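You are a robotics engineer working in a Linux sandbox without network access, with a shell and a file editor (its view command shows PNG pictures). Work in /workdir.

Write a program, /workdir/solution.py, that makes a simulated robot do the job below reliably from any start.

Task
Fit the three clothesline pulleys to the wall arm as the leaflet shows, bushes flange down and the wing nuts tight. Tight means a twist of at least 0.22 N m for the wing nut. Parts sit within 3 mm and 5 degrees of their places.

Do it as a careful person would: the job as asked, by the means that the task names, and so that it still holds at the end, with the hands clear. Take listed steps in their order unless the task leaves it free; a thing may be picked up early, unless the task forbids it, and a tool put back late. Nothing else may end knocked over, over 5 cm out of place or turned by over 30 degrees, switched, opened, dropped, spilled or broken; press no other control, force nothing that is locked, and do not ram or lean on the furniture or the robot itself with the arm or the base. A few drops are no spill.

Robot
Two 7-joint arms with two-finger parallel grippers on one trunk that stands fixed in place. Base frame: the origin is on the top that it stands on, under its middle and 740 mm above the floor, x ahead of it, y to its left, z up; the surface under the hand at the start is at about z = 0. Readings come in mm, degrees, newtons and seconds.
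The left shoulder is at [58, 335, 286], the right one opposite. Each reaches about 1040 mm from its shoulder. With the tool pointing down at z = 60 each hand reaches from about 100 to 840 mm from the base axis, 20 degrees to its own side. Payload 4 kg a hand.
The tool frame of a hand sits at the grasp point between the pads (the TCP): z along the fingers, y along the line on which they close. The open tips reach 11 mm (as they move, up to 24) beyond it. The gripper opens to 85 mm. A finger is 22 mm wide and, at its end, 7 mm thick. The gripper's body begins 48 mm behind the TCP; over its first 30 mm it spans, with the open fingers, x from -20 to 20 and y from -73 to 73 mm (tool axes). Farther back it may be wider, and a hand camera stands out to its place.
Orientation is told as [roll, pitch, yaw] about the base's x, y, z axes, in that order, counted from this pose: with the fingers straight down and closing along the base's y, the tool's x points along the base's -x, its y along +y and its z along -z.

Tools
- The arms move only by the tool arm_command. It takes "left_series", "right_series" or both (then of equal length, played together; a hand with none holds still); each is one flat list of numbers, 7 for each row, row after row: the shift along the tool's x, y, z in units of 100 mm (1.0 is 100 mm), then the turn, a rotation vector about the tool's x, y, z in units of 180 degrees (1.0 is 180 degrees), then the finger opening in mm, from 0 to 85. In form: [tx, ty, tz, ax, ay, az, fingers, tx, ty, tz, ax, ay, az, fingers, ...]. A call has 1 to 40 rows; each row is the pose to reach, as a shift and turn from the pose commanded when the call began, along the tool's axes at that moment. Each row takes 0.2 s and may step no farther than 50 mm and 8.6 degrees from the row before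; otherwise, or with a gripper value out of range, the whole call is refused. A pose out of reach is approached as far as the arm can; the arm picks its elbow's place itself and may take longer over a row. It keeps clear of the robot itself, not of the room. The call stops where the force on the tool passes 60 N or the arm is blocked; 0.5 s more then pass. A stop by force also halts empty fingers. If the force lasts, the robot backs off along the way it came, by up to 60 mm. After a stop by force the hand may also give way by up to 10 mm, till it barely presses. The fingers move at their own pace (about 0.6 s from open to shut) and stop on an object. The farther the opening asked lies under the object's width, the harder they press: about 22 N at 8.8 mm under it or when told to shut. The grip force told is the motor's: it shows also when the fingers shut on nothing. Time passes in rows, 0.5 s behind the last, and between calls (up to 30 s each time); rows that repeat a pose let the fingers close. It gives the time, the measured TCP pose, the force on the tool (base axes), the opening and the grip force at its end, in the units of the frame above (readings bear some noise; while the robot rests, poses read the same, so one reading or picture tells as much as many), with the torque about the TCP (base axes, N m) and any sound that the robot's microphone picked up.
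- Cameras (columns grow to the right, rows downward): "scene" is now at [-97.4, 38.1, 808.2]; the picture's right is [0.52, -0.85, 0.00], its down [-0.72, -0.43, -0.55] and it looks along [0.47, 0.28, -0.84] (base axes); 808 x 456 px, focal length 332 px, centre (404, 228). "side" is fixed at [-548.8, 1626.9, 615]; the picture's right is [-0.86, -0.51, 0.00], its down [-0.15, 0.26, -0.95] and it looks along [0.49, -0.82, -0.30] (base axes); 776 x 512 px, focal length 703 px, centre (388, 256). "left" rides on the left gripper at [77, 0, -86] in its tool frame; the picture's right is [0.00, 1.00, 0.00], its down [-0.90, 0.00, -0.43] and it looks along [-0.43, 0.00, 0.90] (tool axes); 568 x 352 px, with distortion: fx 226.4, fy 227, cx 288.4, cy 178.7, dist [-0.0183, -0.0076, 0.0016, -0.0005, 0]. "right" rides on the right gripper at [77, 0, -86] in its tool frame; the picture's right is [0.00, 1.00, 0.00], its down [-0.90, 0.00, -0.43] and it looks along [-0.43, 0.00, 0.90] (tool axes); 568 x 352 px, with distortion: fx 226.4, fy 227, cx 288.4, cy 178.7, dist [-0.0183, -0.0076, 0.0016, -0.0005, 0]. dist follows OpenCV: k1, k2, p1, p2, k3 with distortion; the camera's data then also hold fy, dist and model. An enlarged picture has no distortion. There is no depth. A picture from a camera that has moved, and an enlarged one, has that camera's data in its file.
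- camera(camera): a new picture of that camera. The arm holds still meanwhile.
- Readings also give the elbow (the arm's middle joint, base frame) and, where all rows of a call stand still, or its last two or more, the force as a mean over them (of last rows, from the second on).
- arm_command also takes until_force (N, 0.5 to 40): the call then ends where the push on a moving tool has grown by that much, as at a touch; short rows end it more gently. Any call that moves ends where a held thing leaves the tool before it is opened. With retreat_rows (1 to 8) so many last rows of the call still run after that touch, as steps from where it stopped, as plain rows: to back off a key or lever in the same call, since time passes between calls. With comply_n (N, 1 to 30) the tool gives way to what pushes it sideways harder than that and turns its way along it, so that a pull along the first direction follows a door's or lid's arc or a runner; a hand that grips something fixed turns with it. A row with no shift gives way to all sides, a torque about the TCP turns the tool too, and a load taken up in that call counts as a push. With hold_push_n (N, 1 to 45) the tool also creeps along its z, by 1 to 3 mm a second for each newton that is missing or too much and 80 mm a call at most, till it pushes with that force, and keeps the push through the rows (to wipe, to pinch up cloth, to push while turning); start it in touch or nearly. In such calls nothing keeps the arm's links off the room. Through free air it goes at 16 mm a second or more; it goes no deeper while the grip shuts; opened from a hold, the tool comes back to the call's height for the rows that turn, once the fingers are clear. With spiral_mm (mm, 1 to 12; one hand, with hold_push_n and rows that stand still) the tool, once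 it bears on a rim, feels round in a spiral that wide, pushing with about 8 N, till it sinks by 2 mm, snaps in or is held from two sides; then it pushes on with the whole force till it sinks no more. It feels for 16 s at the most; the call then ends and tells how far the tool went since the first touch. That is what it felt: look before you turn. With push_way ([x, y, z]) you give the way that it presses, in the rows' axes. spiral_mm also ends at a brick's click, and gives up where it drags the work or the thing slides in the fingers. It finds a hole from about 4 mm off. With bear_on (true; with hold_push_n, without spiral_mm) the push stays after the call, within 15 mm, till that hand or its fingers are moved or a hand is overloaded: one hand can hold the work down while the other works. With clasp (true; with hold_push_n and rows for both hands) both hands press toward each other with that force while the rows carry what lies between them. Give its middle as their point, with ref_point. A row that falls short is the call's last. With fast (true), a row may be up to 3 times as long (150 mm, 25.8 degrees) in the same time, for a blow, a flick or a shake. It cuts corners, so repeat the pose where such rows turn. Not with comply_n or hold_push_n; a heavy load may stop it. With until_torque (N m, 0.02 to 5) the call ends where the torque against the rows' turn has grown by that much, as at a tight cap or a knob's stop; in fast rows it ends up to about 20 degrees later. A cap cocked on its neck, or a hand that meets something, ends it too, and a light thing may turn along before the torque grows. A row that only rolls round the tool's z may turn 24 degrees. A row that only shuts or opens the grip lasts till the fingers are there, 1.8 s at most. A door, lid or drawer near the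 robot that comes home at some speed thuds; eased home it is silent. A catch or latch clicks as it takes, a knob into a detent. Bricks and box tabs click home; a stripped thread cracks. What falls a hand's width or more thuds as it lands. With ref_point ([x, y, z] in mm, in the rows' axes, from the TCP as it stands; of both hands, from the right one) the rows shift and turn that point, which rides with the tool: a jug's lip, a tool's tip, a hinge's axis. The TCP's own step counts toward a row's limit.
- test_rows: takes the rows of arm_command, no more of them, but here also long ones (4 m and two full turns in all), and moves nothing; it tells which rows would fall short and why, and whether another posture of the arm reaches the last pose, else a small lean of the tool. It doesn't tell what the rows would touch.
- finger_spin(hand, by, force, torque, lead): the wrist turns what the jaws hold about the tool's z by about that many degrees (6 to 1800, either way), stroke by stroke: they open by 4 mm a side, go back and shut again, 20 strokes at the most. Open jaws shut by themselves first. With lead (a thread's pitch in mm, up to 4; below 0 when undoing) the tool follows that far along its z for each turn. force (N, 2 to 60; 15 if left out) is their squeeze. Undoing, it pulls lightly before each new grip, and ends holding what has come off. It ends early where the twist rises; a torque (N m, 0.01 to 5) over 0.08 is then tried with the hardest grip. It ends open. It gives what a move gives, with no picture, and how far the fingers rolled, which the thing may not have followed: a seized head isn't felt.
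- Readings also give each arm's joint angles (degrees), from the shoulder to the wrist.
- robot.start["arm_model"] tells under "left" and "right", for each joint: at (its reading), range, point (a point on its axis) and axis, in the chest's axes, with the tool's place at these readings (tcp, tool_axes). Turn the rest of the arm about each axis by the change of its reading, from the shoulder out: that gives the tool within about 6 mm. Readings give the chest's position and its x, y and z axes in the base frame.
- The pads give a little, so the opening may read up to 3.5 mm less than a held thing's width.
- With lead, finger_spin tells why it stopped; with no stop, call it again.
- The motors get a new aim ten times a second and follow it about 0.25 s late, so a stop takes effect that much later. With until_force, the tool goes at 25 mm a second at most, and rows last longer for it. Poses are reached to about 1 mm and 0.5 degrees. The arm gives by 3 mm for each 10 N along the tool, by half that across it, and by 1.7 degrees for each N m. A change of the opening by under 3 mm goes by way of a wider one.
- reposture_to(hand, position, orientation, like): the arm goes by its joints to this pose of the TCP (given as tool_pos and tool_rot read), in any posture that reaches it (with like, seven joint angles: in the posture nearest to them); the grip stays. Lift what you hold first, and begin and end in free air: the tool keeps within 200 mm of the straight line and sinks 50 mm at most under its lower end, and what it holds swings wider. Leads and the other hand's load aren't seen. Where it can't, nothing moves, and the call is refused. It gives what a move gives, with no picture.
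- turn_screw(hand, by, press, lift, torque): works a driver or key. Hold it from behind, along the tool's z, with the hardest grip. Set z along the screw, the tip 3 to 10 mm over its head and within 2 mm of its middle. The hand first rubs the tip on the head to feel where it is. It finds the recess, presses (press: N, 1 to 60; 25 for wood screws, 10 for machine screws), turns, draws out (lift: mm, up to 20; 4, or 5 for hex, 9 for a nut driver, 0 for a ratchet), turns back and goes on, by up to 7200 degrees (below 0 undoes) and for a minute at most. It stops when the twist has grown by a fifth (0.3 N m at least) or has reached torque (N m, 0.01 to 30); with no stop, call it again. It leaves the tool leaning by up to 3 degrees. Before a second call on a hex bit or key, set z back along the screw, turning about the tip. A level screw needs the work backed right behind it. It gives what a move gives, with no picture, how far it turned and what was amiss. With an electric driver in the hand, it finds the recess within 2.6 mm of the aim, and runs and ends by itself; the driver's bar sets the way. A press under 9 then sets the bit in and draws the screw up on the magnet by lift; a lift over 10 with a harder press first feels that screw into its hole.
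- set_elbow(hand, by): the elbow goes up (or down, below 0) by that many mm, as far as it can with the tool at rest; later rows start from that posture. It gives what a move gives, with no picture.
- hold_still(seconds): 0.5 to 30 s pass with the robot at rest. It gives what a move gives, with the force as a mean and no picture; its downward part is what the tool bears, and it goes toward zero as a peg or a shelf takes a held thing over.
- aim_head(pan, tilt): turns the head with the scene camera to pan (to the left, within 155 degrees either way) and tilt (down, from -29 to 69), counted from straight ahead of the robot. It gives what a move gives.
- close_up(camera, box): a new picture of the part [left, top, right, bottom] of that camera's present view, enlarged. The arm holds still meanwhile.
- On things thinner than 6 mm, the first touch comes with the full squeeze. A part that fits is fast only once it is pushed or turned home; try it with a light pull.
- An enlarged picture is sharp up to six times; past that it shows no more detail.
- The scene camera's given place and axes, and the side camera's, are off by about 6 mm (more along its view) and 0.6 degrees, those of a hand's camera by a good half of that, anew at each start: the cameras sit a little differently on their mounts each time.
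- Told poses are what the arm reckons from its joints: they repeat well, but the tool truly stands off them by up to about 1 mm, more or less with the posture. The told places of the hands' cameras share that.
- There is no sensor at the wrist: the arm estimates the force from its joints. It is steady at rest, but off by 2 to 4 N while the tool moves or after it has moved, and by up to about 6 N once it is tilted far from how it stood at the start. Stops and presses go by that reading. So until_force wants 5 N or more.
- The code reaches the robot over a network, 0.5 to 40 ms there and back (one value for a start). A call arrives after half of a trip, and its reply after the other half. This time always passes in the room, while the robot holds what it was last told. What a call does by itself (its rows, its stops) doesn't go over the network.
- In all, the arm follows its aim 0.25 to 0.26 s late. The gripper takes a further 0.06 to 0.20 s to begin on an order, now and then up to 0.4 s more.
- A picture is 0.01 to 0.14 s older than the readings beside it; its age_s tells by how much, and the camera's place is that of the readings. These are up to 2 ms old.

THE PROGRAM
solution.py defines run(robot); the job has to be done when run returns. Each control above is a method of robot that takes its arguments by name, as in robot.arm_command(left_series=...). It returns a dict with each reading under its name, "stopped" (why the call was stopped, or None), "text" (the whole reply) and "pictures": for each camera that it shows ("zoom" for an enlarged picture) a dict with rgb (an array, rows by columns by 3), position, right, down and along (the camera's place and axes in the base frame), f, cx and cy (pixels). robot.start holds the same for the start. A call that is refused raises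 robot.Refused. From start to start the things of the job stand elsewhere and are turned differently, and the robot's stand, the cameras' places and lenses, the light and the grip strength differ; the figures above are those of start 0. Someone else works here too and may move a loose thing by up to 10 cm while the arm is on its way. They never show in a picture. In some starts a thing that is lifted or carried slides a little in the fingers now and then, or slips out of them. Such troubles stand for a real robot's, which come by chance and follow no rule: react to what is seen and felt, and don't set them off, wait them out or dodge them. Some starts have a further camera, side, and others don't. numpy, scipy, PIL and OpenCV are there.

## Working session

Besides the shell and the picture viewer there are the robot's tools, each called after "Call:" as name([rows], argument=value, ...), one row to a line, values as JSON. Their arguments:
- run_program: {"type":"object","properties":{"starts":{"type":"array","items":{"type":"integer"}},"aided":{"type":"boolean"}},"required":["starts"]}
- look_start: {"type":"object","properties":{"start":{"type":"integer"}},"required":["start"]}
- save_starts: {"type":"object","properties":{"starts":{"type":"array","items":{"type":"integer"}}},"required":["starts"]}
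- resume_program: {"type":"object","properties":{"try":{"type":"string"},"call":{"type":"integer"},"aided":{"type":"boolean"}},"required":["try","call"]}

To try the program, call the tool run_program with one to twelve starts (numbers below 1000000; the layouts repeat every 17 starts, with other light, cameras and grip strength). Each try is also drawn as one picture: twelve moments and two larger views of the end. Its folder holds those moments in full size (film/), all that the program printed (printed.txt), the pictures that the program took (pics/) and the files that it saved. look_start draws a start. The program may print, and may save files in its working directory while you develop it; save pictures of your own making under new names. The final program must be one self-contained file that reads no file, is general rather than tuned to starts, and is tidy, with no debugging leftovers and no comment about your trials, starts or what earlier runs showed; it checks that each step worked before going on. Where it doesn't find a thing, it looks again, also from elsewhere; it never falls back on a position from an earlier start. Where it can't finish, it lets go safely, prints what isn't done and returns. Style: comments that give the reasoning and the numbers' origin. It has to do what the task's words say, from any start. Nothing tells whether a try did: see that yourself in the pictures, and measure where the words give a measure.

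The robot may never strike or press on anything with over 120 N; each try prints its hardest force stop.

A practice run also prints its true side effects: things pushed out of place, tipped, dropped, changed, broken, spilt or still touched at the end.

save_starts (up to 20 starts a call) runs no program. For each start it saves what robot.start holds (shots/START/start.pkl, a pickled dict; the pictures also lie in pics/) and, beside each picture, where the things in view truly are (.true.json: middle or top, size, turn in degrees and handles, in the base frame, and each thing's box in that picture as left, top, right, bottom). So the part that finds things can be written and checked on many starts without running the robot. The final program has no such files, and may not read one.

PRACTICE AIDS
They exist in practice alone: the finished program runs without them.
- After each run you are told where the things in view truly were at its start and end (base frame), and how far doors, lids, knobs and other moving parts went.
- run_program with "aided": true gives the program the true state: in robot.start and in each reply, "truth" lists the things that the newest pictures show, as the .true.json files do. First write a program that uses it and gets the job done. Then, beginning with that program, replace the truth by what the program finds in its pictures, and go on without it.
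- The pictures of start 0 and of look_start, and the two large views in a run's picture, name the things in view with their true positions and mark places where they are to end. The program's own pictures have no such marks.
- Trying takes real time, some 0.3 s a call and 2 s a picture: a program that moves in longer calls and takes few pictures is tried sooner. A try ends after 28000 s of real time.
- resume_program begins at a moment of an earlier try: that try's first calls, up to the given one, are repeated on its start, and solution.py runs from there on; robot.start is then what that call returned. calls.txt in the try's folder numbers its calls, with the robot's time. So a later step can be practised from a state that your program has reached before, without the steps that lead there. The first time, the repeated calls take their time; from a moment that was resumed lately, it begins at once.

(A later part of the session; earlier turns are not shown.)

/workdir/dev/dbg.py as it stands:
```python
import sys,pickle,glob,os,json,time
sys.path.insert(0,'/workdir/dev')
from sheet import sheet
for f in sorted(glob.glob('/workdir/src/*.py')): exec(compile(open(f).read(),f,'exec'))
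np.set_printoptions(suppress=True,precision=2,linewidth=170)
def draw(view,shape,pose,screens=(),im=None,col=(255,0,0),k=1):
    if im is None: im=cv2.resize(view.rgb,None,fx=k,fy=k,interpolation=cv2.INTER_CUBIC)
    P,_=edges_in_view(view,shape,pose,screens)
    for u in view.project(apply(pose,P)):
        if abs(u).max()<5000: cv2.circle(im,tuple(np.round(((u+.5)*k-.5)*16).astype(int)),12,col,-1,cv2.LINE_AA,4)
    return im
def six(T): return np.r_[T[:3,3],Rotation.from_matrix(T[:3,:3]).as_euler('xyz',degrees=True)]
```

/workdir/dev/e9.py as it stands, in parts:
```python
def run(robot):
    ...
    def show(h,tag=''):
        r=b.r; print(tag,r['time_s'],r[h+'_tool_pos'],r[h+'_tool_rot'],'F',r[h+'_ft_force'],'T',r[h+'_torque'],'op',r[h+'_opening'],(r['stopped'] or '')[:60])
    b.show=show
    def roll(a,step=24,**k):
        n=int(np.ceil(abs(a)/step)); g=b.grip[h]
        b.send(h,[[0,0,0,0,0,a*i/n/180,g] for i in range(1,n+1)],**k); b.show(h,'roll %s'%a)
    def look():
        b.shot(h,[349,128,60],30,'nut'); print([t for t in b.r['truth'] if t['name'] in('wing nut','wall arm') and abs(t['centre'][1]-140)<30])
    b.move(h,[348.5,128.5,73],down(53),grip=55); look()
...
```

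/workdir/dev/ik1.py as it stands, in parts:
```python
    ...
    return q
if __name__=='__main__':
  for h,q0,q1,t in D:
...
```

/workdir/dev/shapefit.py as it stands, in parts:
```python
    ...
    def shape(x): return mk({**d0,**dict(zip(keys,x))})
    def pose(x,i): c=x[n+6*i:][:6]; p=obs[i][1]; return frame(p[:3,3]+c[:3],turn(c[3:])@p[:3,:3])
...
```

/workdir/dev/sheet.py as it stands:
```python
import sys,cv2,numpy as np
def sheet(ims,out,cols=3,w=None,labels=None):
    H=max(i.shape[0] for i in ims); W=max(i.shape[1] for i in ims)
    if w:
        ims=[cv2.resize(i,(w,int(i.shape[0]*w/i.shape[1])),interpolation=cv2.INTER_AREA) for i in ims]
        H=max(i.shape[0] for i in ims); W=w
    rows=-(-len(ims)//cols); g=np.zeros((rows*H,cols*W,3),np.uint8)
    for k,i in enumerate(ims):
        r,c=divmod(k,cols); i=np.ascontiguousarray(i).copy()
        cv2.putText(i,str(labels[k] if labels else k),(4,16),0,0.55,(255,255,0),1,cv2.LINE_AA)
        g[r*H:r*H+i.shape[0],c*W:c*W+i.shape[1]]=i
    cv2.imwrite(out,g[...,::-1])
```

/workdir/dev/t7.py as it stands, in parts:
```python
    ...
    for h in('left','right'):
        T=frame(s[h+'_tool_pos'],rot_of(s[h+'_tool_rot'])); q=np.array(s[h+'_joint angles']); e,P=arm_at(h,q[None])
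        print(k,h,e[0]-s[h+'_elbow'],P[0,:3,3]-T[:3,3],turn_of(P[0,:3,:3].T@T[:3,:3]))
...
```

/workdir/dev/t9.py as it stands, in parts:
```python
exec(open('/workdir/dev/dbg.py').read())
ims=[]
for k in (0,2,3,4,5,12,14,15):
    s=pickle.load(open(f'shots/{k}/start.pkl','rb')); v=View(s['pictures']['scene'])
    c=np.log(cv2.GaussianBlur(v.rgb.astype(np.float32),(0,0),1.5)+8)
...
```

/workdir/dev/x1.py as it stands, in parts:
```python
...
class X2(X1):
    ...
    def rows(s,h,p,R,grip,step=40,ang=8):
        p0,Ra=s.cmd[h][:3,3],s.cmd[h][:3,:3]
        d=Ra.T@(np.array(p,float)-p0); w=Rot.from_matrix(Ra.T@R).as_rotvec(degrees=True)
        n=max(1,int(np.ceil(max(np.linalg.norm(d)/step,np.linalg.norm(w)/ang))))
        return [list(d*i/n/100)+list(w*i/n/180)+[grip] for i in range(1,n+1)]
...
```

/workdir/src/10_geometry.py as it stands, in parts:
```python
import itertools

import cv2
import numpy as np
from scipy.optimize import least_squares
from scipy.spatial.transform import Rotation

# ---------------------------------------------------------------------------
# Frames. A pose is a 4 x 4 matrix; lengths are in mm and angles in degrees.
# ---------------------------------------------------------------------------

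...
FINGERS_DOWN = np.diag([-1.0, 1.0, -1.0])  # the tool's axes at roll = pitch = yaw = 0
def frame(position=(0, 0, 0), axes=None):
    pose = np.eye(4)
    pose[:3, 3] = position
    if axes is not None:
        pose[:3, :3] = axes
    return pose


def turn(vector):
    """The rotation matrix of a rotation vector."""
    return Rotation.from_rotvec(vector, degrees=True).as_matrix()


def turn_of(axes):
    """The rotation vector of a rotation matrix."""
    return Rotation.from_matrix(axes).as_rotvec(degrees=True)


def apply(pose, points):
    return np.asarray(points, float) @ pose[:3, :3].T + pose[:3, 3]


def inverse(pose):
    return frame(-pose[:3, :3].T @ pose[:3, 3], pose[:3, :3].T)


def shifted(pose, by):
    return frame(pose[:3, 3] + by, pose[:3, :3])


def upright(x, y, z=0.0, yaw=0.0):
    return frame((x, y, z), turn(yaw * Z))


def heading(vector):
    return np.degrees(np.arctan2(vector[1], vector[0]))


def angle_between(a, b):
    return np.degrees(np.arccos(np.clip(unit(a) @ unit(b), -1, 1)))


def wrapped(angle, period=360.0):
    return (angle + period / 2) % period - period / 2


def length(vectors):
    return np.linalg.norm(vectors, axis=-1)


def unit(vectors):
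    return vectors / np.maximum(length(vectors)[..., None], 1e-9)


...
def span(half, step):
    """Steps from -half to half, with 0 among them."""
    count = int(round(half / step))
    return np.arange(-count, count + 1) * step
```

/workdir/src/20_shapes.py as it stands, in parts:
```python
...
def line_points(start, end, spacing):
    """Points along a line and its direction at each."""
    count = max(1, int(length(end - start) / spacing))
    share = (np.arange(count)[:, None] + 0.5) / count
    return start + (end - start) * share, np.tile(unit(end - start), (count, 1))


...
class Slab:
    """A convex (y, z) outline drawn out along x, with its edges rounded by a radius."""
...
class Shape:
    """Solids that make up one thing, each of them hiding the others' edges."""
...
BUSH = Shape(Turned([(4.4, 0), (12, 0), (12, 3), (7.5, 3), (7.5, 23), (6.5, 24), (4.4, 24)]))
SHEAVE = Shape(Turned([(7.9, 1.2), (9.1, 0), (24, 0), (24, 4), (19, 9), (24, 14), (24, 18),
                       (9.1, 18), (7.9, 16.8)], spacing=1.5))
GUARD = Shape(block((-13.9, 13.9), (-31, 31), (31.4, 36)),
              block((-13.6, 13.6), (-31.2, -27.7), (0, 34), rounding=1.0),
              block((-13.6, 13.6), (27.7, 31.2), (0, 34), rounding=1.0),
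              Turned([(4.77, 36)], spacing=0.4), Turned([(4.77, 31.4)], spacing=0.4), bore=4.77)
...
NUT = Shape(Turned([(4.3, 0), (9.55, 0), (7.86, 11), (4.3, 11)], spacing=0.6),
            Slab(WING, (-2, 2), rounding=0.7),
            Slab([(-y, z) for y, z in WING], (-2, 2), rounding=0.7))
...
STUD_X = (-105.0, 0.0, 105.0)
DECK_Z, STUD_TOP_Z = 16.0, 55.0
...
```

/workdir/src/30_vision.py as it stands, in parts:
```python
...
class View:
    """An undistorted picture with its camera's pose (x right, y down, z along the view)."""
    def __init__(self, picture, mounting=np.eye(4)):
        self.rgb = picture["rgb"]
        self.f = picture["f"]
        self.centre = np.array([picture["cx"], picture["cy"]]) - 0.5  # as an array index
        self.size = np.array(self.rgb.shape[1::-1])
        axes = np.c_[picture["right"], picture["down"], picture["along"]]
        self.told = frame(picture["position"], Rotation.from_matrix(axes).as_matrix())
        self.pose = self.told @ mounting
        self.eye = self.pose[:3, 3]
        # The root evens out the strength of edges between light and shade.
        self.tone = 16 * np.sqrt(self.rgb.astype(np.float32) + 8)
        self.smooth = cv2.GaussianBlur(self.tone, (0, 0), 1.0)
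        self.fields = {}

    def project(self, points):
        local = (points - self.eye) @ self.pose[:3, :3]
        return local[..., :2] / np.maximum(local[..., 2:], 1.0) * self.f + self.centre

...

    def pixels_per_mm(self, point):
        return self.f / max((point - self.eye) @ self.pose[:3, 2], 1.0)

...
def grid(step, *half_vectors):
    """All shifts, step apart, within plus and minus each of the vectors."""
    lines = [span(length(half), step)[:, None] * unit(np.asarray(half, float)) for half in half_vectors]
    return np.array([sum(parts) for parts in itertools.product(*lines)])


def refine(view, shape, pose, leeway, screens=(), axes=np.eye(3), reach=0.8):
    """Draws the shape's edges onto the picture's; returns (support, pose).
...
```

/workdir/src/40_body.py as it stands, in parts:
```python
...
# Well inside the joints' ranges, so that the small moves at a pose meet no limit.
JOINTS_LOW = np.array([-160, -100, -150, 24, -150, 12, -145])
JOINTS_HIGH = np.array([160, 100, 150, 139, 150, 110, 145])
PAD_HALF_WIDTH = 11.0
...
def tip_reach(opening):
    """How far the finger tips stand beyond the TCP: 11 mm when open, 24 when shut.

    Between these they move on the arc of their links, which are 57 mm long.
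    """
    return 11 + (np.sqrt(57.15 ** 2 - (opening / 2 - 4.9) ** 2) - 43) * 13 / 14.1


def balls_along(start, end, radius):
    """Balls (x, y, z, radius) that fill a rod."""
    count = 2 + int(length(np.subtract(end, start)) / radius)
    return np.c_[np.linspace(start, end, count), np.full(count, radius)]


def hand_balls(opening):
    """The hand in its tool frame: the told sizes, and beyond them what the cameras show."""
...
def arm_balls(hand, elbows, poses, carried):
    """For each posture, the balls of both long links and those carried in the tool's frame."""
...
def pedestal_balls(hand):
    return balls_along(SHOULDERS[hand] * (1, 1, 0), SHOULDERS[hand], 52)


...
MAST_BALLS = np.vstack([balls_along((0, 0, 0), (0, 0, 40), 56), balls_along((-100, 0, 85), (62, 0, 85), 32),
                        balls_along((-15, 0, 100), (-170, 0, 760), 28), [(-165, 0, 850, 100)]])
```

View /workdir/tmp/a.png

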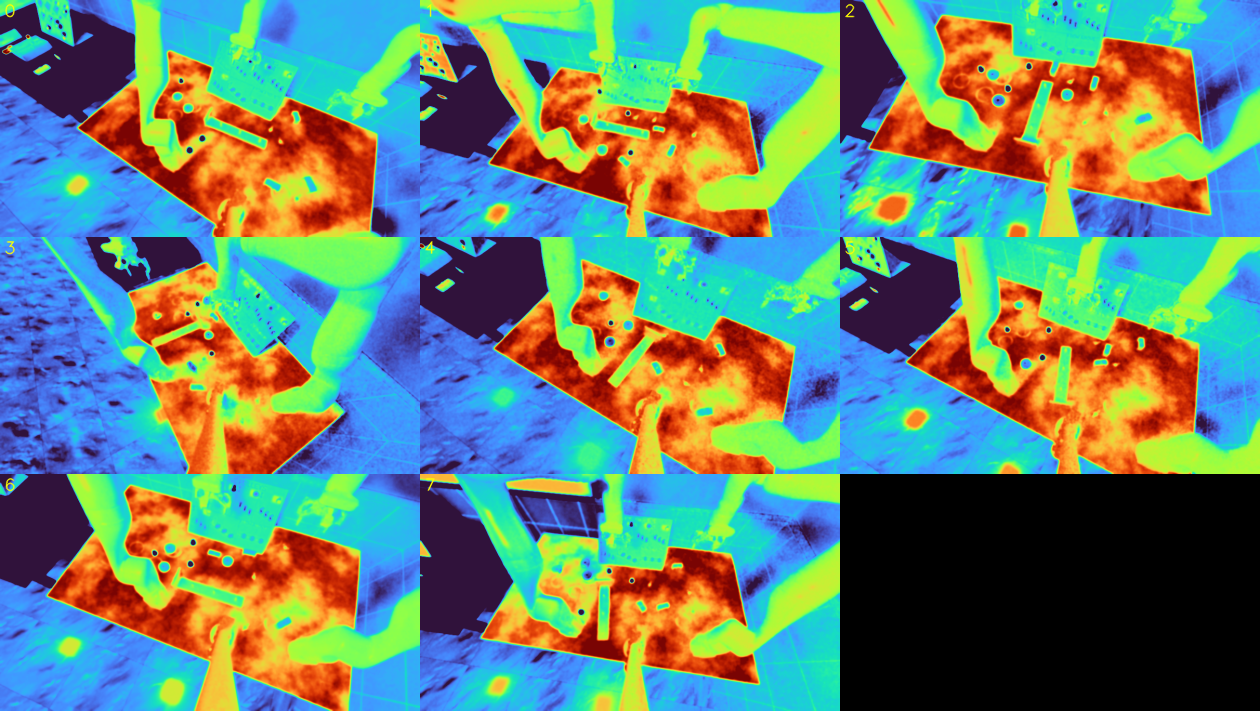

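```bash
cd /workdir; cat > dev/t10.py <<'E'
exec(open('/workdir/dev/dbg.py').read())
def rot_of(rpy): return Rotation.from_euler('xyz',rpy,degrees=True).as_matrix()@FINGERS_DOWN
def robot_balls(s):
    B=[MAST_BALLS[:-1]]
    for h in('left','right'):
        T=frame(s[h+'_tool_pos'],rot_of(s[h+'_tool_rot']))
        B+=[arm_balls(h,np.array([s[h+'_elbow']]),T[None],hand_balls(s[h+'_opening']))[0],pedestal_balls(h)]
    return np.vstack(B)
def cover(view,balls):
    m=np.zeros(view.rgb.shape[:2],np.uint8)
    ring=np.array([[np.cos(a),np.sin(a)] for a in np.linspace(0,2*np.pi,12,endpoint=False)])
    for b in balls:
        d=b[:3]-view.eye
        if d@view.pose[:3,2]<b[3]*1.1: continue
        u=unit(np.cross(d,view.pose[:3,0])); w=unit(np.cross(d,u))
        cv2.fillConvexPoly(m,view.project(b[:3]+(b[3]*1.15)*(ring[:,:1]*u+ring[:,1:]*w)).round().astype(np.int32),1)
    return m
def find_outline(view,level,mask,corners,band,yaws,places,contrast):
    sides=[line_points(a,b,1e9)+(a,b) for a,b in zip(corners,np.roll(corners,-1,0))]
    P=[];N=[]; nrm=unit(np.cross(corners[1]-corners[0],corners[2]-corners[1])); per=length(corners-np.roll(corners,-1,0)).sum()
    for a,b in zip(corners,np.roll(corners,-1,0)):
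        p,t=line_points(a,b,per/64); P.append(p); N.append(np.cross(t,nrm))
    P=np.vstack(P);N=np.vstack(N)
    img=np.where(mask,np.nan,cv2.GaussianBlur(level,(0,0),1.)).astype(np.float32)
    def score(yaw,places,band):
        R=turn(yaw*Z); v=[cv2.remap(img,view.project((P+s*band*N)@R.T+places[:,None]).astype(np.float32),None,cv2.INTER_LINEAR,borderValue=np.nan) for s in(-1,1)]
        sc=np.nansum(np.clip((v[0]-v[1])/contrast,-1,1),1)/len(P); return sc.max(),yaw,places[sc.argmax()]
    allb=[score(y,places,band) for y in yaws]
    best=max(allb,key=lambda b:b[0]); dy=yaws[1]-yaws[0]
    for k in(2,4):
        best=max((score(best[1]+y,best[2]+grid(band/k/2,band*X*3/k,band*Y*3/k),max(band/k,6)) for y in span(dy*3/k,dy/k/2)),key=lambda b:b[0])
    return best[0],upright(*best[2],best[1]),max([b[0] for b in allb if abs(wrapped(b[1]-best[1],180))>15])
def rect(x0,x1,w,z0,z1): return np.array([[x0,-w,z0],[x1,-w,z1],[x1,w,z1],[x0,w,z0]],float)
if __name__=='__main__':
  ims=[]
  for k in sorted(int(d) for d in os.listdir('shots')):
    s=pickle.load(open(f'shots/{k}/start.pkl','rb')); v=View(s['pictures']['scene']); t0=time.time()
    T=json.load(open(f'shots/{k}/pics/000_scene.true.json'))['things']
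    L=[t for t in T if t['name']=='leaflet'][0]; W=[t for t in T if t['name']=='wall arm'][0]
    c=np.log(v.rgb.astype(np.float32)+8); blue=2*c[...,2]-c[...,0]-c[...,1]; m=cover(v,robot_balls(s))
    TB=rect(-400,400,700,0,0); LF=rect(0,145,210,0,262); DK=rect(-180,140,27,16,16)
    a,tb,a2=find_outline(v,blue,m,TB,30,np.arange(0,180,3.),grid(30,390*X,690*Y)*0+grid(30,390*X,690*Y) if 0 else grid(30,690*X,690*Y),.15)
    b,lf,b2=find_outline(v,c.mean(2),m,LF,16,np.arange(-90,90,5.)+heading(tb[:3,3]*0+X),apply(tb,grid(16,400*X,700*Y)),.3)
    m2=m.copy(); cv2.fillConvexPoly(m2,v.project(apply(lf,rect(-10,150,225,-5,280))).astype(np.int32),1)
    d,dk,d2=find_outline(v,-blue,m2,DK,12,np.arange(0,180,4.),apply(tb,grid(12,380*X,680*Y)),.15)
    print(k,'table %.2f %.2f'%(a,a2),six(tb)[[0,1,5]].round(),'leaf %.2f %.2f'%(b,b2),(apply(lf,[96,0,0])[:2]-L['centre'][:2]).round(),round(wrapped(six(lf)[5]-90-L['yaw']),1),'arm %.2f %.2f'%(d,d2),(apply(dk,[-20,0,0])[:2]-W['centre'][:2]).round(),round(wrapped(six(dk)[5]-W['yaw'],180),1),'%.1fs'%(time.time()-t0))
    im=v.rgb.copy(); im[m>0]//=2
    for p,C in((tb,TB),(lf,LF),(dk,DK)): cv2.polylines(im,[v.project(apply(p,C)).round().astype(np.int32)],True,(255,0,0),1)
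    if k in(0,4,5,15): ims.append(im)
  sheet(ims,'tmp/a.png',2,w=640)
E
python3 dev/t10.py
```

```text
0 table 0.60 0.37 [330. 206.   1.] leaf 0.84 0.42 [4. 4.] 0.4 arm 0.97 0.59 [-5. -4.] -1.5 3.7s
1 table 0.57 0.27 [341. 191.  -0.] leaf 0.87 0.47 [13. -8.] -0.2 arm 0.99 0.49 [  7. -17.] 0.0 3.3s
2 table 0.62 0.32 [319. 116.   0.] leaf 0.74 0.46 [-1.  9.] -0.5 arm 0.98 0.53 [-9.  3.] -1.0 3.3s
3 table 0.68 0.32 [334.  98. 179.] leaf 0.68 0.37 [ 2. -3.] -1.9 arm 0.97 0.55 [12. -4.] -0.5 3.5s
4 table 0.45 0.33 [319. 116. 135.] leaf 0.63 0.38 [17. -4.] -0.6 arm 0.87 0.59 [ 32. -11.] 1.0 3.4s
5 table 0.59 0.32 [274. 154.   0.] leaf 0.88 0.49 [1. 6.] 0.2 arm 0.98 0.52 [-11.   2.] 0.0 3.3s
6 table 0.69 0.37 [334. 161.  -1.] leaf 0.73 0.40 [0. 7.] 0.9 arm 0.98 0.55 [-3.  8.] -1.5 3.1s
7 table 0.63 0.31 [356. 266.  -0.] leaf 0.74 0.49 [33. 16.] -0.6 arm 0.87 0.51 [41. 12.] 0.0 3.2s
8 table 0.56 0.30 [334. 210.   0.] leaf 0.78 0.42 [11.  5.] 0.0 arm 0.99 0.52 [3. 1.] -1.5 3.1s
9 table 0.61 0.37 [304. 150. 180.] leaf 0.74 0.44 [27. -0.] 0.0 arm 0.98 0.45 [15. -6.] -1.0 3.1s
10 table 0.67 0.35 [334. 210. 179.] leaf 0.63 0.54 [ 8. 10.] 0.9 arm 0.95 0.44 [-4.  7.] -0.5 3.5s
11 table 0.69 0.37 [330. 135.   1.] leaf 0.69 0.46 [10.  0.] 1.8 arm 0.99 0.53 [-5. -4.] -0.0 3.5s
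12 table 0.58 0.38 [338. 199.   1.] leaf 0.71 0.38 [4. 1.] 2.5 arm 0.97 0.54 [12.  0.] 0.0 3.6s
13 table 0.58 0.39 [289.  98.   0.] leaf 0.78 0.47 [18.  4.] 0.0 arm 1.00 0.67 [10. -1.] -0.5 3.2s
14 table 0.68 0.33 [292. 165.   0.] leaf 0.71 0.43 [11. 10.] 1.9 arm 1.00 0.52 [9. 6.] -1.5 3.2s
15 table 0.69 0.33 [326. 116.   0.] leaf 0.71 0.43 [ 5. 10.] 0.6 arm 1.00 0.55 [-8.  7.] 0.0 3.1s
16 table 0.58 0.30 [334. 255.   0.] leaf 0.63 0.48 [ 6. 10.] 0.0 arm 0.92 0.49 [-10.  -1.] -1.0 3.1s
```

Call:
save_starts(starts=[17,18,19,20,21,22,23,24,25,26,27,28,29,30,31,32,33,38,55,72])

```text
shots/17: start.pkl, pics/000_scene.true.json, pics/000_right.true.json, pics/000_left.true.json, pics/000_side.true.json
shots/18: start.pkl, pics/000_scene.true.json, pics/000_right.true.json, pics/000_left.true.json, pics/000_side.true.json
shots/19: start.pkl, pics/000_scene.true.json, pics/000_right.true.json, pics/000_left.true.json, pics/000_side.true.json
shots/20: start.pkl, pics/000_scene.true.json, pics/000_right.true.json, pics/000_left.true.json, pics/000_side.true.json
shots/21: start.pkl, pics/000_scene.true.json, pics/000_right.true.json, pics/000_left.true.json, pics/000_side.true.json
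shots/22: start.pkl, pics/000_scene.true.json, pics/000_right.true.json, pics/000_left.true.json, pics/000_side.true.json
shots/23: start.pkl, pics/000_scene.true.json, pics/000_right.true.json, pics/000_left.true.json, pics/000_side.true.json
shots/24: start.pkl, pics/000_scene.true.json, pics/000_right.true.json, pics/000_left.true.json, pics/000_side.true.json
shots/25: start.pkl, pics/000_scene.true.json, pics/000_right.true.json, pics/000_left.true.json, pics/000_side.true.json
shots/26: start.pkl, pics/000_scene.true.json, pics/000_right.true.json, pics/000_left.true.json, pics/000_side.true.json
shots/27: start.pkl, pics/000_scene.true.json, pics/000_right.true.json, pics/000_left.true.json, pics/000_side.true.json
shots/28: start.pkl, pics/000_scene.true.json, pics/000_right.true.json, pics/000_left.true.json, pics/000_side.true.json
shots/29: start.pkl, pics/000_scene.true.json, pics/000_right.true.json, pics/000_left.true.json, pics/000_side.true.json
shots/30: start.pkl, pics/000_scene.true.json, pics/000_right.true.json, pics/000_left.true.json, pics/000_side.true.json
shots/31: start.pkl, pics/000_scene.true.json, pics/000_right.true.json, pics/000_left.true.json, pics/000_side.true.json
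shots/32: start.pkl, pics/000_scene.true.json, pics/000_right.true.json, pics/000_left.true.json, pics/000_side.true.json
shots/33: start.pkl, pics/000_scene.true.json, pics/000_right.true.json, pics/000_left.true.json, pics/000_side.true.json
shots/38: start.pkl, pics/000_scene.true.json, pics/000_right.true.json, pics/000_left.true.json, pics/000_side.true.json
shots/55: start.pkl, pics/000_scene.true.json, pics/000_right.true.json, pics/000_left.true.json, pics/000_side.true.json
shots/72: start.pkl, pics/000_scene.true.json, pics/000_right.true.json, pics/000_left.true.json, pics/000_side.true.json
```

```bash
cd /workdir; cat > dev/t11.py <<'E'
__name__='x'
exec(open('/workdir/dev/t10.py').read())
TABLE=Shape(Slab([(-700,0),(700,0),(700,-1),(-700,-1)],(-400,400),spacing=8))
E=[]
for k in sorted(int(d) for d in os.listdir('shots')):
    s=pickle.load(open(f'shots/{k}/start.pkl','rb')); v=View(s['pictures']['scene']); t0=time.time()
    T=json.load(open(f'shots/{k}/pics/000_scene.true.json'))['things']
    L=[t for t in T if t['name']=='leaflet'][0]; W=[t for t in T if t['name']=='wall arm'][0]
    c=np.log(v.rgb.astype(np.float32)+8); blue=2*c[...,2]-c[...,0]-c[...,1]; m=cover(v,robot_balls(s))
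    TB=rect(-400,400,700,0,0); LF=rect(0,145,210,0,262); DK=rect(-180,140,27,16,16)
    a,tb,a2=find_outline(v,blue,m,TB,30,np.arange(0,180,3.),grid(30,690*X,690*Y),.15)
    b,lf,b2=find_outline(v,c.mean(2),m,LF,16,np.arange(-90,90,5.),apply(tb,grid(16,400*X,700*Y)),.3)
    m2=m.copy(); cv2.fillConvexPoly(m2,v.project(apply(lf,rect(-10,150,225,-5,280))).astype(np.int32),1)
    sh=v.shows
    def shows(p,margin=0): 
        q=np.clip(p.round().astype(int),0,v.size-1); return sh(p,margin)&(m2[q[...,1],q[...,0]]==0)
    v.shows=shows
    q,A=refine(v,TABLE,tb,(40,40,20,1.5,1.5,2),reach=30)
    q,A=refine(v,TABLE,A,(40,40,20,1.5,1.5,2),reach=10)
    n=A[:3,2]; R=turn(np.degrees(np.cross(n,Z))); C=frame(v.eye-R@v.eye,R); C=shifted(C,-Z*(C@A)[2,3])
    v2=View(s['pictures']['scene'],inverse(v.told)@C@v.told)
    b,lf2,b2=find_outline(v2,c.mean(2),m,LF,16,six(lf)[5]+span(5,5),lf[:3,3]+grid(16,64*X,64*Y),.3)
    out=[]
    for vv,l in((v,lf),(v2,lf2)):
        d,dk,d2=find_outline(vv,-blue,m2,DK,12,W['yaw']+span(4,4),np.r_[W['centre'][:2],0]+grid(12,72*X,72*Y),.15)
        if abs(wrapped(six(dk)[5]-W['yaw']))>90: print('flip')
        out+=list(apply(l,[96,0,0])[:2]-L['centre'][:2])+list(apply(dk,[-22.5,0,0])[:2]-W['centre'][:2])
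    E.append(out); print(k,'%.2f'%q,six(A)[2:5].round(1),'dz %.1f'%(v2.eye-v.eye)[2],np.round(out),six(C@A)[[0,1,5]].round())
E=np.array(E); print(E.mean(0),E.std(0),abs(E).max(0))
E
python3 dev/t11.py
```

```text
Traceback (most recent call last):
  File "/workdir/dev/t11.py", line 22, in <module>
    b,lf2,b2=find_outline(v2,c.mean(2),m,LF,16,six(lf)[5]+span(5,5),lf[:3,3]+grid(16,64*X,64*Y),.3)
             ~~~~~~~~~~~~^^^^^^^^^^^^^^^^^^^^^^^^^^^^^^^^^^^^^^^^^^^^^^^^^^^^^^^^^^^^^^^^^^^^^^^^^^
  File "<string>", line 32, in find_outline
ValueError: max() iterable argument is empty
```

```bash
cd /workdir; sed -i 's/max(\[b\[0\] for b in allb/max([0]+[b[0] for b in allb/' dev/t10.py; python3 dev/t11.py
```

```text
0 0.47 [-4.4  0.8 -0.3] dz 8.7 [  4.   4.  -3.  -2.   2.  -7.  -7. -12.] [330. 181.   0.]
1 0.53 [-11.8   0.1  -0.3] dz 14.4 [ 13.  -8.   5. -15.  17. -11.   9. -11.] [341. 192.  -1.]
2 0.59 [-0.8  1.   0. ] dz 1.8 [ -1.   9.  -9.   4.  -4.  -3.  -9. -11.] [328.  83.   0.]
3 0.66 [-1.2 -0.2 -0.3] dz -0.6 [ 2. -3.  9. -4.  4. -7. 14. -5.] [339.  95. 180.]
4 0.41 [-0.  -0.4  0.3] dz 3.8 [ 17.  -4.  13.   9.  11.  -4.  27. -14.] [313. 123. 135.]
5 0.50 [-2.9  0.   0.6] dz -1.4 [ 1.  6. -8.  1. 13.  8.  1.  0.] [288. 153.   0.]
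6 0.66 [ 5.4  0.9 -0.3] dz -0.6 [ 0.  7. -4. 10.  0. -3. -9. -6.] [326. 139.  -0.]
7 0.60 [ 6.   0.1 -0.5] dz -1.7 [33. 16. 39. 13. 19. 14. 27. 10.] [344. 261.  -0.]
8 0.54 [-2.4 -0.3 -0.2] dz 3.2 [11.  5.  2.  3.  9.  9.  0.  8.] [331. 210.  -0.]
9 0.53 [0.2 0.1 0.5] dz 3.0 [27. -0. 17. -3. 19. -0.  7. -2.] [293. 147. 180.]
10 0.60 [ 7.  -0.9 -0. ] dz -4.6 [ 8. 10. -2.  7.  4. -4. -8. -7.] [333. 188. 180.]
11 0.62 [ 0.7 -0.8  0.8] dz -8.4 [10.  0. -3. -7. 19.  9.  6.  3.] [342. 155.   0.]
12 0.50 [ 6.2 -0.1  0.1] dz -7.6 [ 4.  1. 10.  1. 12.  6.  7.  1.] [334. 202.   0.]
13 0.50 [4.3 0.1 0.1] dz -4.7 [18.  4. 12.  1. 16.  3. 10. -2.] [290.  99.   0.]
14 0.56 [ 1.1  0.2 -0.1] dz 0.1 [11. 10.  9.  9. 15.  8.  7.  6.] [290. 155.   0.]
15 0.59 [-1.1  0.2  0.4] dz -1.6 [ 5. 10. -5.  5. 11.  8.  1.  0.] [336. 105.  -0.]
16 0.53 [ 0.4  0.1 -0.1] dz 0.7 [ 6. 10. -8.  0.  4.  8. -9. -1.] [329. 252.  -0.]
17 0.59 [-2.8  0.2 -0.1] dz 4.2 [15. 14.  3.  9. 15. 11.  4.  7.] [340. 208.   0.]
18 0.53 [-0.1  0.7 -0.6] dz 6.4 [16.  3.  5.  3.  4. -8. -4. -8.] [332. 188.  -1.]
19 0.48 [-6.9  1.  -0.1] dz 10.4 [  9.   1.   3.   1.  13.  -7.   3. -12.] [341. 164.  -0.]
20 0.61 [-1.5 -0.2 -0.7] dz 6.8 [22.  9. 18.  1. 12. 11.  8.  4.] [334. 109.   0.]
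21 -0.00 [21.1  0.7  0.1] dz -29.5 [ -2.  -3.  23. -32. -15.  10.  16. -35.] [432. 461. 127.]
22 0.57 [2.7 0.  0.2] dz -3.8 [ 3.  4. -6. -0.  3.  3. -6. -0.] [281. 150.  -0.]
23 0.56 [-6.3  1.5 -0.4] dz 12.1 [ -5.   4. -15.   1.  -7. -15. -17. -18.] [320. 119.  -0.]
24 0.53 [-3.   0.8 -0.1] dz 6.8 [ 9. 15. 27.  8. 11.  5. 26. -2.] [335. 246.   0.]
25 0.56 [-9.1  0.2  0.5] dz 5.9 [-5.  3. -9.  6. 14.  6.  3.  6.] [338. 206.  -0.]
26 0.56 [ 4.7  0.1 -0.2] dz -3.3 [13. -0.  8.  2.  3. -3.  3. -2.] [285. 150.  -0.]
27 0.58 [13.1 -0.3  0.1] dz -11.6 [12.  0.  3.  4. 10. -6. -2. -6.] [336. 194. 179.]
28 0.61 [11.4  0.6  0.2] dz -11.9 [14.  9.  1.  6.  6.  2. -2. -3.] [334. 151.  -0.]
29 0.54 [-13.7   0.7   0.3] dz 13.3 [ 6.  6.  7. 14. 22.  7. 19.  8.] [347. 206.  -1.]
30 0.55 [-0.4  0.1 -0.5] dz 3.7 [ 6.  5. -3.  0.  0.  2. -6. -0.] [279.  94.   0.]
31 0.59 [ 3.4 -0.1  0.1] dz -3.9 [14.  6.  6. -5. 16.  7.  6. -3.] [288. 151.   0.]
32 0.54 [-8.   0.8 -1.2] dz 17.6 [ -3. -11.  -3. -14. -13. -20. -17. -21.] [320.  68.  -0.]
33 0.55 [-10.   -0.4   0.1] dz 7.9 [ -9.   8. -18.  -4.   3.   6. -11.   4.] [326. 254.   1.]
38 0.02 [17.1  1.5  3.1] dz -21.6 [ -3.  -8.   5. -25. -58.  35. -19. -10.] [110. 258. 146.]
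55 0.42 [-3.9  0.  -0.1] dz 3.3 [-1. -4. -3.  4.  6. -2. -2.  4.] [304. 119. 135.]
72 0.42 [-4.6 -0.3  0.2] dz 7.2 [ -1. -13.  21. -23.  -5. -17.  19. -23.] [302. 111. 135.]
[ 7.57  3.34  3.97 -0.26  5.77  1.54  2.61 -4.02] [ 9.1   6.83 11.7   9.99 13.78 10.08 11.71  9.55] [33.14 15.95 39.01 32.24 58.17 35.42 27.06 34.98]
```

```bash
cd /workdir; cat > dev/t12.py <<'E'
__name__='x'
exec(open('/workdir/dev/t10.py').read())
ims=[]
for k in (21,38):
    s=pickle.load(open(f'shots/{k}/start.pkl','rb')); v=View(s['pictures']['scene'])
    c=np.log(v.rgb.astype(np.float32)+8); blue=cv2.GaussianBlur(2*c[...,2]-c[...,0]-c[...,1],(0,0),1.5); m=cover(v,robot_balls(s))
    im=v.rgb.copy(); im[m>0]//=2
    ims+=[im,cv2.applyColorMap(np.clip((blue-np.percentile(blue,90))*300+200,0,255).astype(np.uint8),cv2.COLORMAP_TURBO)[...,::-1]]
sheet(ims,'tmp/a.png',2,w=500)
E
python3 dev/t12.py
```

```text
(no output)
```

View /workdir/tmp/a.png

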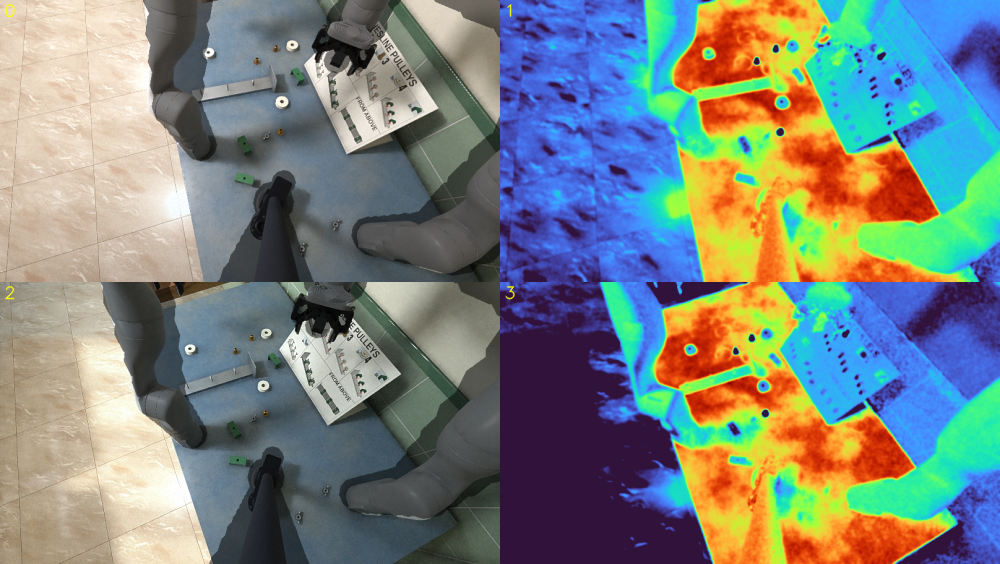

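```bash
cd /workdir; python3 - <<'E'
s=open('src/10_geometry.py').read()
s=s.replace('''import itertools

import cv2
import numpy as np
from scipy.optimize import least_squares
from scipy.spatial.transform import Rotation
''','''import itertools
from collections import namedtuple
from dataclasses import dataclass

import cv2
import numpy as np
from scipy.optimize import least_squares
from scipy.spatial.distance import cdist
from scipy.spatial.transform import Rotation
''')
s=s.replace('''def heading(vector):''','''def turned_about(pose, pivot, vector):
    """The pose after a turn about an axis through the pivot."""
    rotation = turn(vector)
    return frame(pivot - rotation @ pivot, rotation) @ pose


def levelled(pose):
    """The pose with its z set upright by the shortest turn."""
    axis = unit(np.cross(pose[:3, 2], Z))
    return turned_about(pose, pose[:3, 3], axis * tilt(pose))


def tilt(pose):
    return angle_between(pose[:3, 2], Z)


def heading(vector):''')
open('src/10_geometry.py','w').write(s)

s=open('src/30_vision.py').read()
s=s.replace('''        self.fields = {}

''','''        self.fields = {}
        self.blocked = np.zeros(self.rgb.shape[:2], np.uint8)

''',1)
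s=s.replace('''    def pixels_per_mm(self, point):''','''    def sees(self, points, margin=0.0):
        """Whether the points are in the picture, with nothing known in front of them."""
        pixels = self.project(points)
        column, row = np.clip(pixels.round(), 0, self.size - 1).astype(int).T
        return self.shows(pixels, margin) & (self.blocked[row, column] == 0)

    def block(self, points):
        """Marks what the hull of these points covers as not to be looked at."""
        ahead = points[(points - self.eye) @ self.pose[:3, 2] > 10]
        if len(ahead) > 2:
            cv2.fillConvexPoly(self.blocked, cv2.convexHull(self.project(ahead).round().astype(np.int32)), 1)

    def block_balls(self, balls):
        # The balls' outlines are widened by a sixth, to fill the notches between them.
        for *centre, radius in balls:
            across = unit(np.cross(centre - self.eye, self.pose[:3, 1]))
            ring = turn(np.arange(0, 360, 30)[:, None] * unit(centre - self.eye)) @ across
            if length(centre - self.eye) > 1.2 * radius:
                self.block(centre + ring * radius * 7 / 6)

    def pixels_per_mm(self, point):''')
open('src/30_vision.py','w').write(s)

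s=open('src/40_body.py').read()
s=s.replace("JOINTS_LOW = np.array([-160, -100, -150, 24, -150, 12, -145])\nJOINTS_HIGH = np.array([160, 100, 150, 139, 150, 110, 145])","JOINTS_LOW = np.array([-160, -100, -150, 22, -150, 12, -145])\nJOINTS_HIGH = np.array([160, 100, 150, 142, 150, 110, 145])")
open('src/40_body.py','w').write(s)
E
cat > src/50_world.py <<'E'
# ---------------------------------------------------------------------------
# What is known of the things on the table, and how near the robot comes to them.
# ---------------------------------------------------------------------------


@dataclass(frozen=True, eq=False)
class Kind:
    name: str
    shape: Shape
    half: tuple      # the half sizes of its footprint along x and y, inside the rounding
    rounding: float
    height: float
    period: float    # the turn about its bore that leaves it the same; 0 if it is round
    width: float     # across the fingers, which close along its y
    grip_z: float    # the height on the bore that the tool points at
    depth: float     # how far beyond that point the finger tips reach
    floor_z: float   # the height that the tips stay above
    seat_z: float    # the height of its base when it is fitted

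    def yaws(self, step=15.0):
        """The turns about its bore that leave it the same."""
        return np.arange(0, 360, self.period or step)

    def grip(self, lean):
        """The tool's pose in the part's frame, leaning about the line on which the fingers close."""
        axes = turn(lean * Y) @ FINGERS_DOWN
        corner = PAD_HALF_WIDTH * abs(axes[0, 2])
        depth = min(self.depth, (self.grip_z - self.floor_z - corner) / -axes[2, 2])
        return frame(self.grip_z * Z - axes[:, 2] * (tip_reach(self.width) - depth), axes)

    def balls(self):
        radius = min(self.half) + self.rounding
        end = Y * (max(self.half) + self.rounding - radius)
        return np.vstack([balls_along(z * Z - end, z * Z + end, radius)
                          for z in (min(radius, self.height / 2), max(self.height - radius, self.height / 2))])


# The order is the leaflet's. A bush is held by its barrel, a sheave by both rims, a guard by
# its legs and a nut by its wing tips. The flange lies on the deck and the sheave on the
# flange (3 mm); the guard's plate lies on the bush (24 mm) and the nut on that plate.
BUSHES = Kind("bush", BUSH, (0, 0), 12, 24, 0, 15, 15, 8, 5, DECK_Z)
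SHEAVES = Kind("sheave", SHEAVE, (0, 0), 24, 18, 0, 48, 9, 7.5, 1.5, DECK_Z + 3)
GUARDS = Kind("guard", GUARD, (14, 31.5), 0, 36, 180, 63, 24, 12, 3, DECK_Z + 24 - 31.4)
NUTS = Kind("wing nut", NUT, (0, 11), 10, 22, 180, 41, 15, 7, 3, DECK_Z + 24 + 4.6)
KINDS = (BUSHES, SHEAVES, GUARDS, NUTS)

TABLE_HALF = (400, 700)
# The leaflet's board leans back by 145 mm over its height of 262 mm; its prop ends at 193 mm.
LEAFLET_HALF_WIDTH, LEAFLET_TOP, LEAFLET_DEPTH = 210, np.array([145.0, 0.0, 262.0]), 193
# Nothing that lies on the table, wherever it may be put, is higher than the wall plate.
CLUTTER_Z = 82


@dataclass(eq=False)
class Part:
    kind: Kind
    pose: np.ndarray

    def middle(self):
        return apply(self.pose, Z * self.kind.height / 2)

    def solid(self):
        (x, y), kind = self.kind.half, self.kind
        return solid(self.pose, (-x, x), (-y, y), (0, kind.height), kind.rounding)


Solid = namedtuple("Solid", "pose half rounding")  # a box, widened all round its z by the rounding


def solid(pose, x_range, y_range, z_range, rounding=0.0):
    low, high = np.transpose([x_range, y_range, z_range])
    return Solid(pose @ frame((low + high) / 2), (high - low) / 2, rounding)


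def corners(box, margin=0.0):
    signs = np.array(list(itertools.product((-1, 1), repeat=3)))
    return apply(box.pose, signs * (box.half + (box.rounding, box.rounding, 0) + margin))


def gaps(balls, solids):
    """The distance from each ball to the nearest solid."""
    nearest = np.full(balls.shape[:-1], np.inf)
    for box in solids:
        beyond = np.abs(apply(inverse(box.pose), balls[..., :3])) - box.half
        aside = np.hypot(*np.maximum(beyond[..., :2], 0).T).T - box.rounding
        nearest = np.minimum(nearest, np.hypot(np.maximum(aside, 0), np.maximum(beyond[..., 2], 0)))
    return nearest - balls[..., 3]


class World:
    def __init__(self):
        self.table = None     # its middle, with x toward the wall behind the leaflet
        self.leaflet = None   # the middle of its lower edge, with x toward its back
        self.wall_arm = None
        self.doubt = 45.0     # how far off table and leaflet may be; the head sees them to 40 mm
        self.loose = []
        self.fitted = [[], [], []]  # the kinds on each stud

    def stud(self, index, z=0.0):
        return self.wall_arm @ frame((STUD_X[index], 0, z))

    def stack(self, index):
        return [Part(kind, self.stud(index, kind.seat_z)) for kind in self.fitted[index]]

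    def lacking(self, kind):
        return [index for index, kinds in enumerate(self.fitted) if kind not in kinds]

    def of_kind(self, kind):
        return [part for part in self.loose if part.kind is kind]

    def leaflet_solids(self, margin=0.0):
        wide = (-LEAFLET_HALF_WIDTH - margin, LEAFLET_HALF_WIDTH + margin)
        board = self.leaflet @ frame(axes=turn(Y * angle_between(LEAFLET_TOP, Z)))
        return [solid(board, (-margin, 20), wide, (-margin, length(LEAFLET_TOP) + margin)),
                solid(self.leaflet, (LEAFLET_TOP[0] / 2, LEAFLET_DEPTH + margin), wide, (0, LEAFLET_TOP[2] / 2))]

    def room_solids(self):
        """The leaflet, and the walls along the table's back and its right end."""
        far, (deep, wide) = 2000, np.subtract(TABLE_HALF, self.doubt)
        return self.leaflet_solids(self.doubt) + [solid(self.table, (deep, far), (-far, far), (0, far)),
                                                  solid(self.table, (-far, far), (-far, -wide), (0, far))]

    def wall_arm_solids(self):
        return [solid(self.wall_arm, (-180, 140), (-27, 27), (0, DECK_Z)),
                solid(self.wall_arm, (-185, -180), (-45, 45), (0, 80))]

    def clutter_solids(self, but_part=None, but_stud=None):
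        solids = self.wall_arm_solids() + [part.solid() for part in self.loose if part is not but_part]
        for index in set(range(3)) - {but_stud}:
            solids += [solid(self.stud(index), (0, 0), (0, 0), (0, STUD_TOP_Z), 4)]
            solids += [part.solid() for part in self.stack(index)]
        return solids
E
cat > src/60_robot.py <<'E'
# ---------------------------------------------------------------------------
# The robot's controls: cameras and arms.
# ---------------------------------------------------------------------------


class Trouble(Exception):
    """A step did not work out. The job looks again and tries anew."""


class Link:
    """Passes calls on to the robot and keeps the newest of each reading."""

    def __init__(self, robot):
        self.robot = robot
        self.readings = dict(robot.start)

    def call(self, control, **arguments):
        try:
            reply = getattr(self.robot, control)(**arguments)
        except self.robot.Refused as refusal:
            raise Trouble(f"{control} was refused: {refusal}") from refusal
        self.readings.update(reply)
        return reply


class Camera:
    """Takes enlarged pictures only, as these have no distortion."""

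    def __init__(self, link, name, carrier=lambda: np.eye(4)):
        self.link, self.name, self.carrier = link, name, carrier
        first = View(link.robot.start["pictures"][name])
        self.f, self.centre, self.size = first.f, first.centre, first.size
        self.on_carrier = inverse(carrier()) @ first.told
        self.mounting = np.eye(4)  # where it truly sits, seen from its told place

    def cut(self, middle, zoom):
        """A picture of the view about this pixel. Beyond six times it would get no sharper."""
        extent = np.round(self.size / np.clip(zoom, 1, 6))
        low = np.clip(np.round(middle - extent / 2), 0, self.size - extent)
        reply = self.link.call("close_up", camera=self.name, box=[int(v) for v in (*low, *(low + extent))])
        return View(reply["pictures"]["zoom"], self.mounting)

    def whole(self):
        return self.cut(self.centre, 1)

    def around(self, point, radius):
        local = apply(inverse(self.carrier() @ self.on_carrier @ self.mounting), point)
        scale = self.f / max(local[2], 1.0)
        return self.cut(local[:2] * scale + self.centre, self.size[1] / (2 * radius * scale))


class Arm:
    def __init__(self, link, hand):
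        self.link, self.hand = link, hand
        # Rows count from the pose last commanded, which differs a little from the one reached.
        self.aim = self.pose()
        self.fingers = 85.0
        self.load = None  # the part that it holds, with its pose in the tool's frame
        self.camera = Camera(link, hand, self.pose)
        self.calibrated = False

    def reading(self, name):
        return np.array(self.link.readings[f"{self.hand}_{name}"], float)

    def pose(self):
        axes = Rotation.from_euler("xyz", self.reading("tool_rot"), degrees=True).as_matrix()
        return frame(self.reading("tool_pos"), axes @ FINGERS_DOWN)

    def joints(self):
        return self.reading("joint angles")

    def opening(self):
        return float(self.reading("opening"))

    def carried_balls(self):
        balls = [hand_balls(self.opening())]
        if self.load:
            held = self.load.kind.balls()
            balls.append(np.c_[apply(self.load.pose, held[:, :3]), held[:, 3]])
        return np.vstack(balls)

    def balls(self):
        links = arm_balls(self.hand, self.reading("elbow")[None], self.pose()[None], self.carried_balls())
        return np.vstack([links[0], pedestal_balls(self.hand)])

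    def finger_screen(self):
        """The fingers as a (shape, pose) that hides what lies behind them."""
        gap, tip = self.opening() / 2, tip_reach(self.opening())
        return Shape(*[block((-11.5, 11.5), sorted((side * (gap + 0.2), side * (gap + 9))), (tip - 60, tip + 0.5))
                       for side in (1, -1)]), self.pose()

    def settle(self):
        self.link.call("hold_still", seconds=0.5)

    def conclude(self, reply, goal, expected_stop=False):
        """Notes where a move has left the arm; tells whether it ended early."""
        stopped = bool(reply["stopped"])
        # The arm keeps within 1 mm and 0.5 degrees of its aim, and gives 3 mm for each 10 N.
        error = inverse(goal) @ self.pose()
        short = length(error[:3, 3]) > 8 or length(turn_of(error[:3, :3])) > 4
        self.aim = self.pose() if stopped or short else goal
        if self.load and self.opening() < self.load.kind.width - 6:
            raise Trouble(f"the {self.load.kind.name} has left the {self.hand} hand")
        if (stopped and not expected_stop) or (short and not stopped):
            raise Trouble(f"the {self.hand} arm did not get there: {reply['stopped'] or 'out of reach'}")
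        return stopped

    def play(self, rows, **stops):
        """Runs rows of (shift, turn, opening) in the tool's axes; tells whether they ended early."""
        series = [float(v) for shift, vector, fingers in rows for v in (*shift / 100, *vector / 180, fingers)]
        reply = self.link.call("arm_command", **{f"{self.hand}_series": series}, **stops)
        shift, vector, self.fingers = rows[-1]
        return self.conclude(reply, self.aim @ frame(shift, turn(vector)), bool(stops))

    def follow(self, poses, **stops):
        steps = [inverse(self.aim) @ pose for pose in poses]
        return self.play([(step[:3, 3], turn_of(step[:3, :3]), self.fingers) for step in steps], **stops)

    def move(self, goal, stride=25.0, **stops):
        """Goes straight to the goal, by stride mm and 8 degrees a row at the most."""
        step = inverse(self.aim) @ goal
        shift, vector = step[:3, 3], turn_of(step[:3, :3])
        count = int(min(1 + max(length(shift) / stride, length(vector) / 8), 40))
        return self.play([(shift * k / count, vector * k / count, self.fingers) for k in range(1, count + 1)], **stops)

    def feel(self, goal, force=9.0):
        """Goes slowly toward the goal; tells whether it touched something. The force reading errs by 4 N."""
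        return self.move(goal, stride=5.0, until_force=force)

    def set_fingers(self, opening):
        self.play([(0 * Z, 0 * Z, opening)])

    def roll_rows(self, angle, fingers):
        # The last joint makes 70 degrees a second; beyond that the whole arm would swing along.
        count = int(np.ceil(abs(angle) / 12))
        return [(0 * Z, Z * angle * k / count, fingers) for k in range(1, count + 1)]

    def reposture(self, goal, joints):
        angles = Rotation.from_matrix(goal[:3, :3] @ FINGERS_DOWN).as_euler("xyz", degrees=True)
        reply = self.link.call("reposture_to", hand=self.hand, position=goal[:3, 3].tolist(),
                               orientation=angles.tolist(), like=joints.tolist())
        self.conclude(reply, goal)
E
```

```text
(no output)
```

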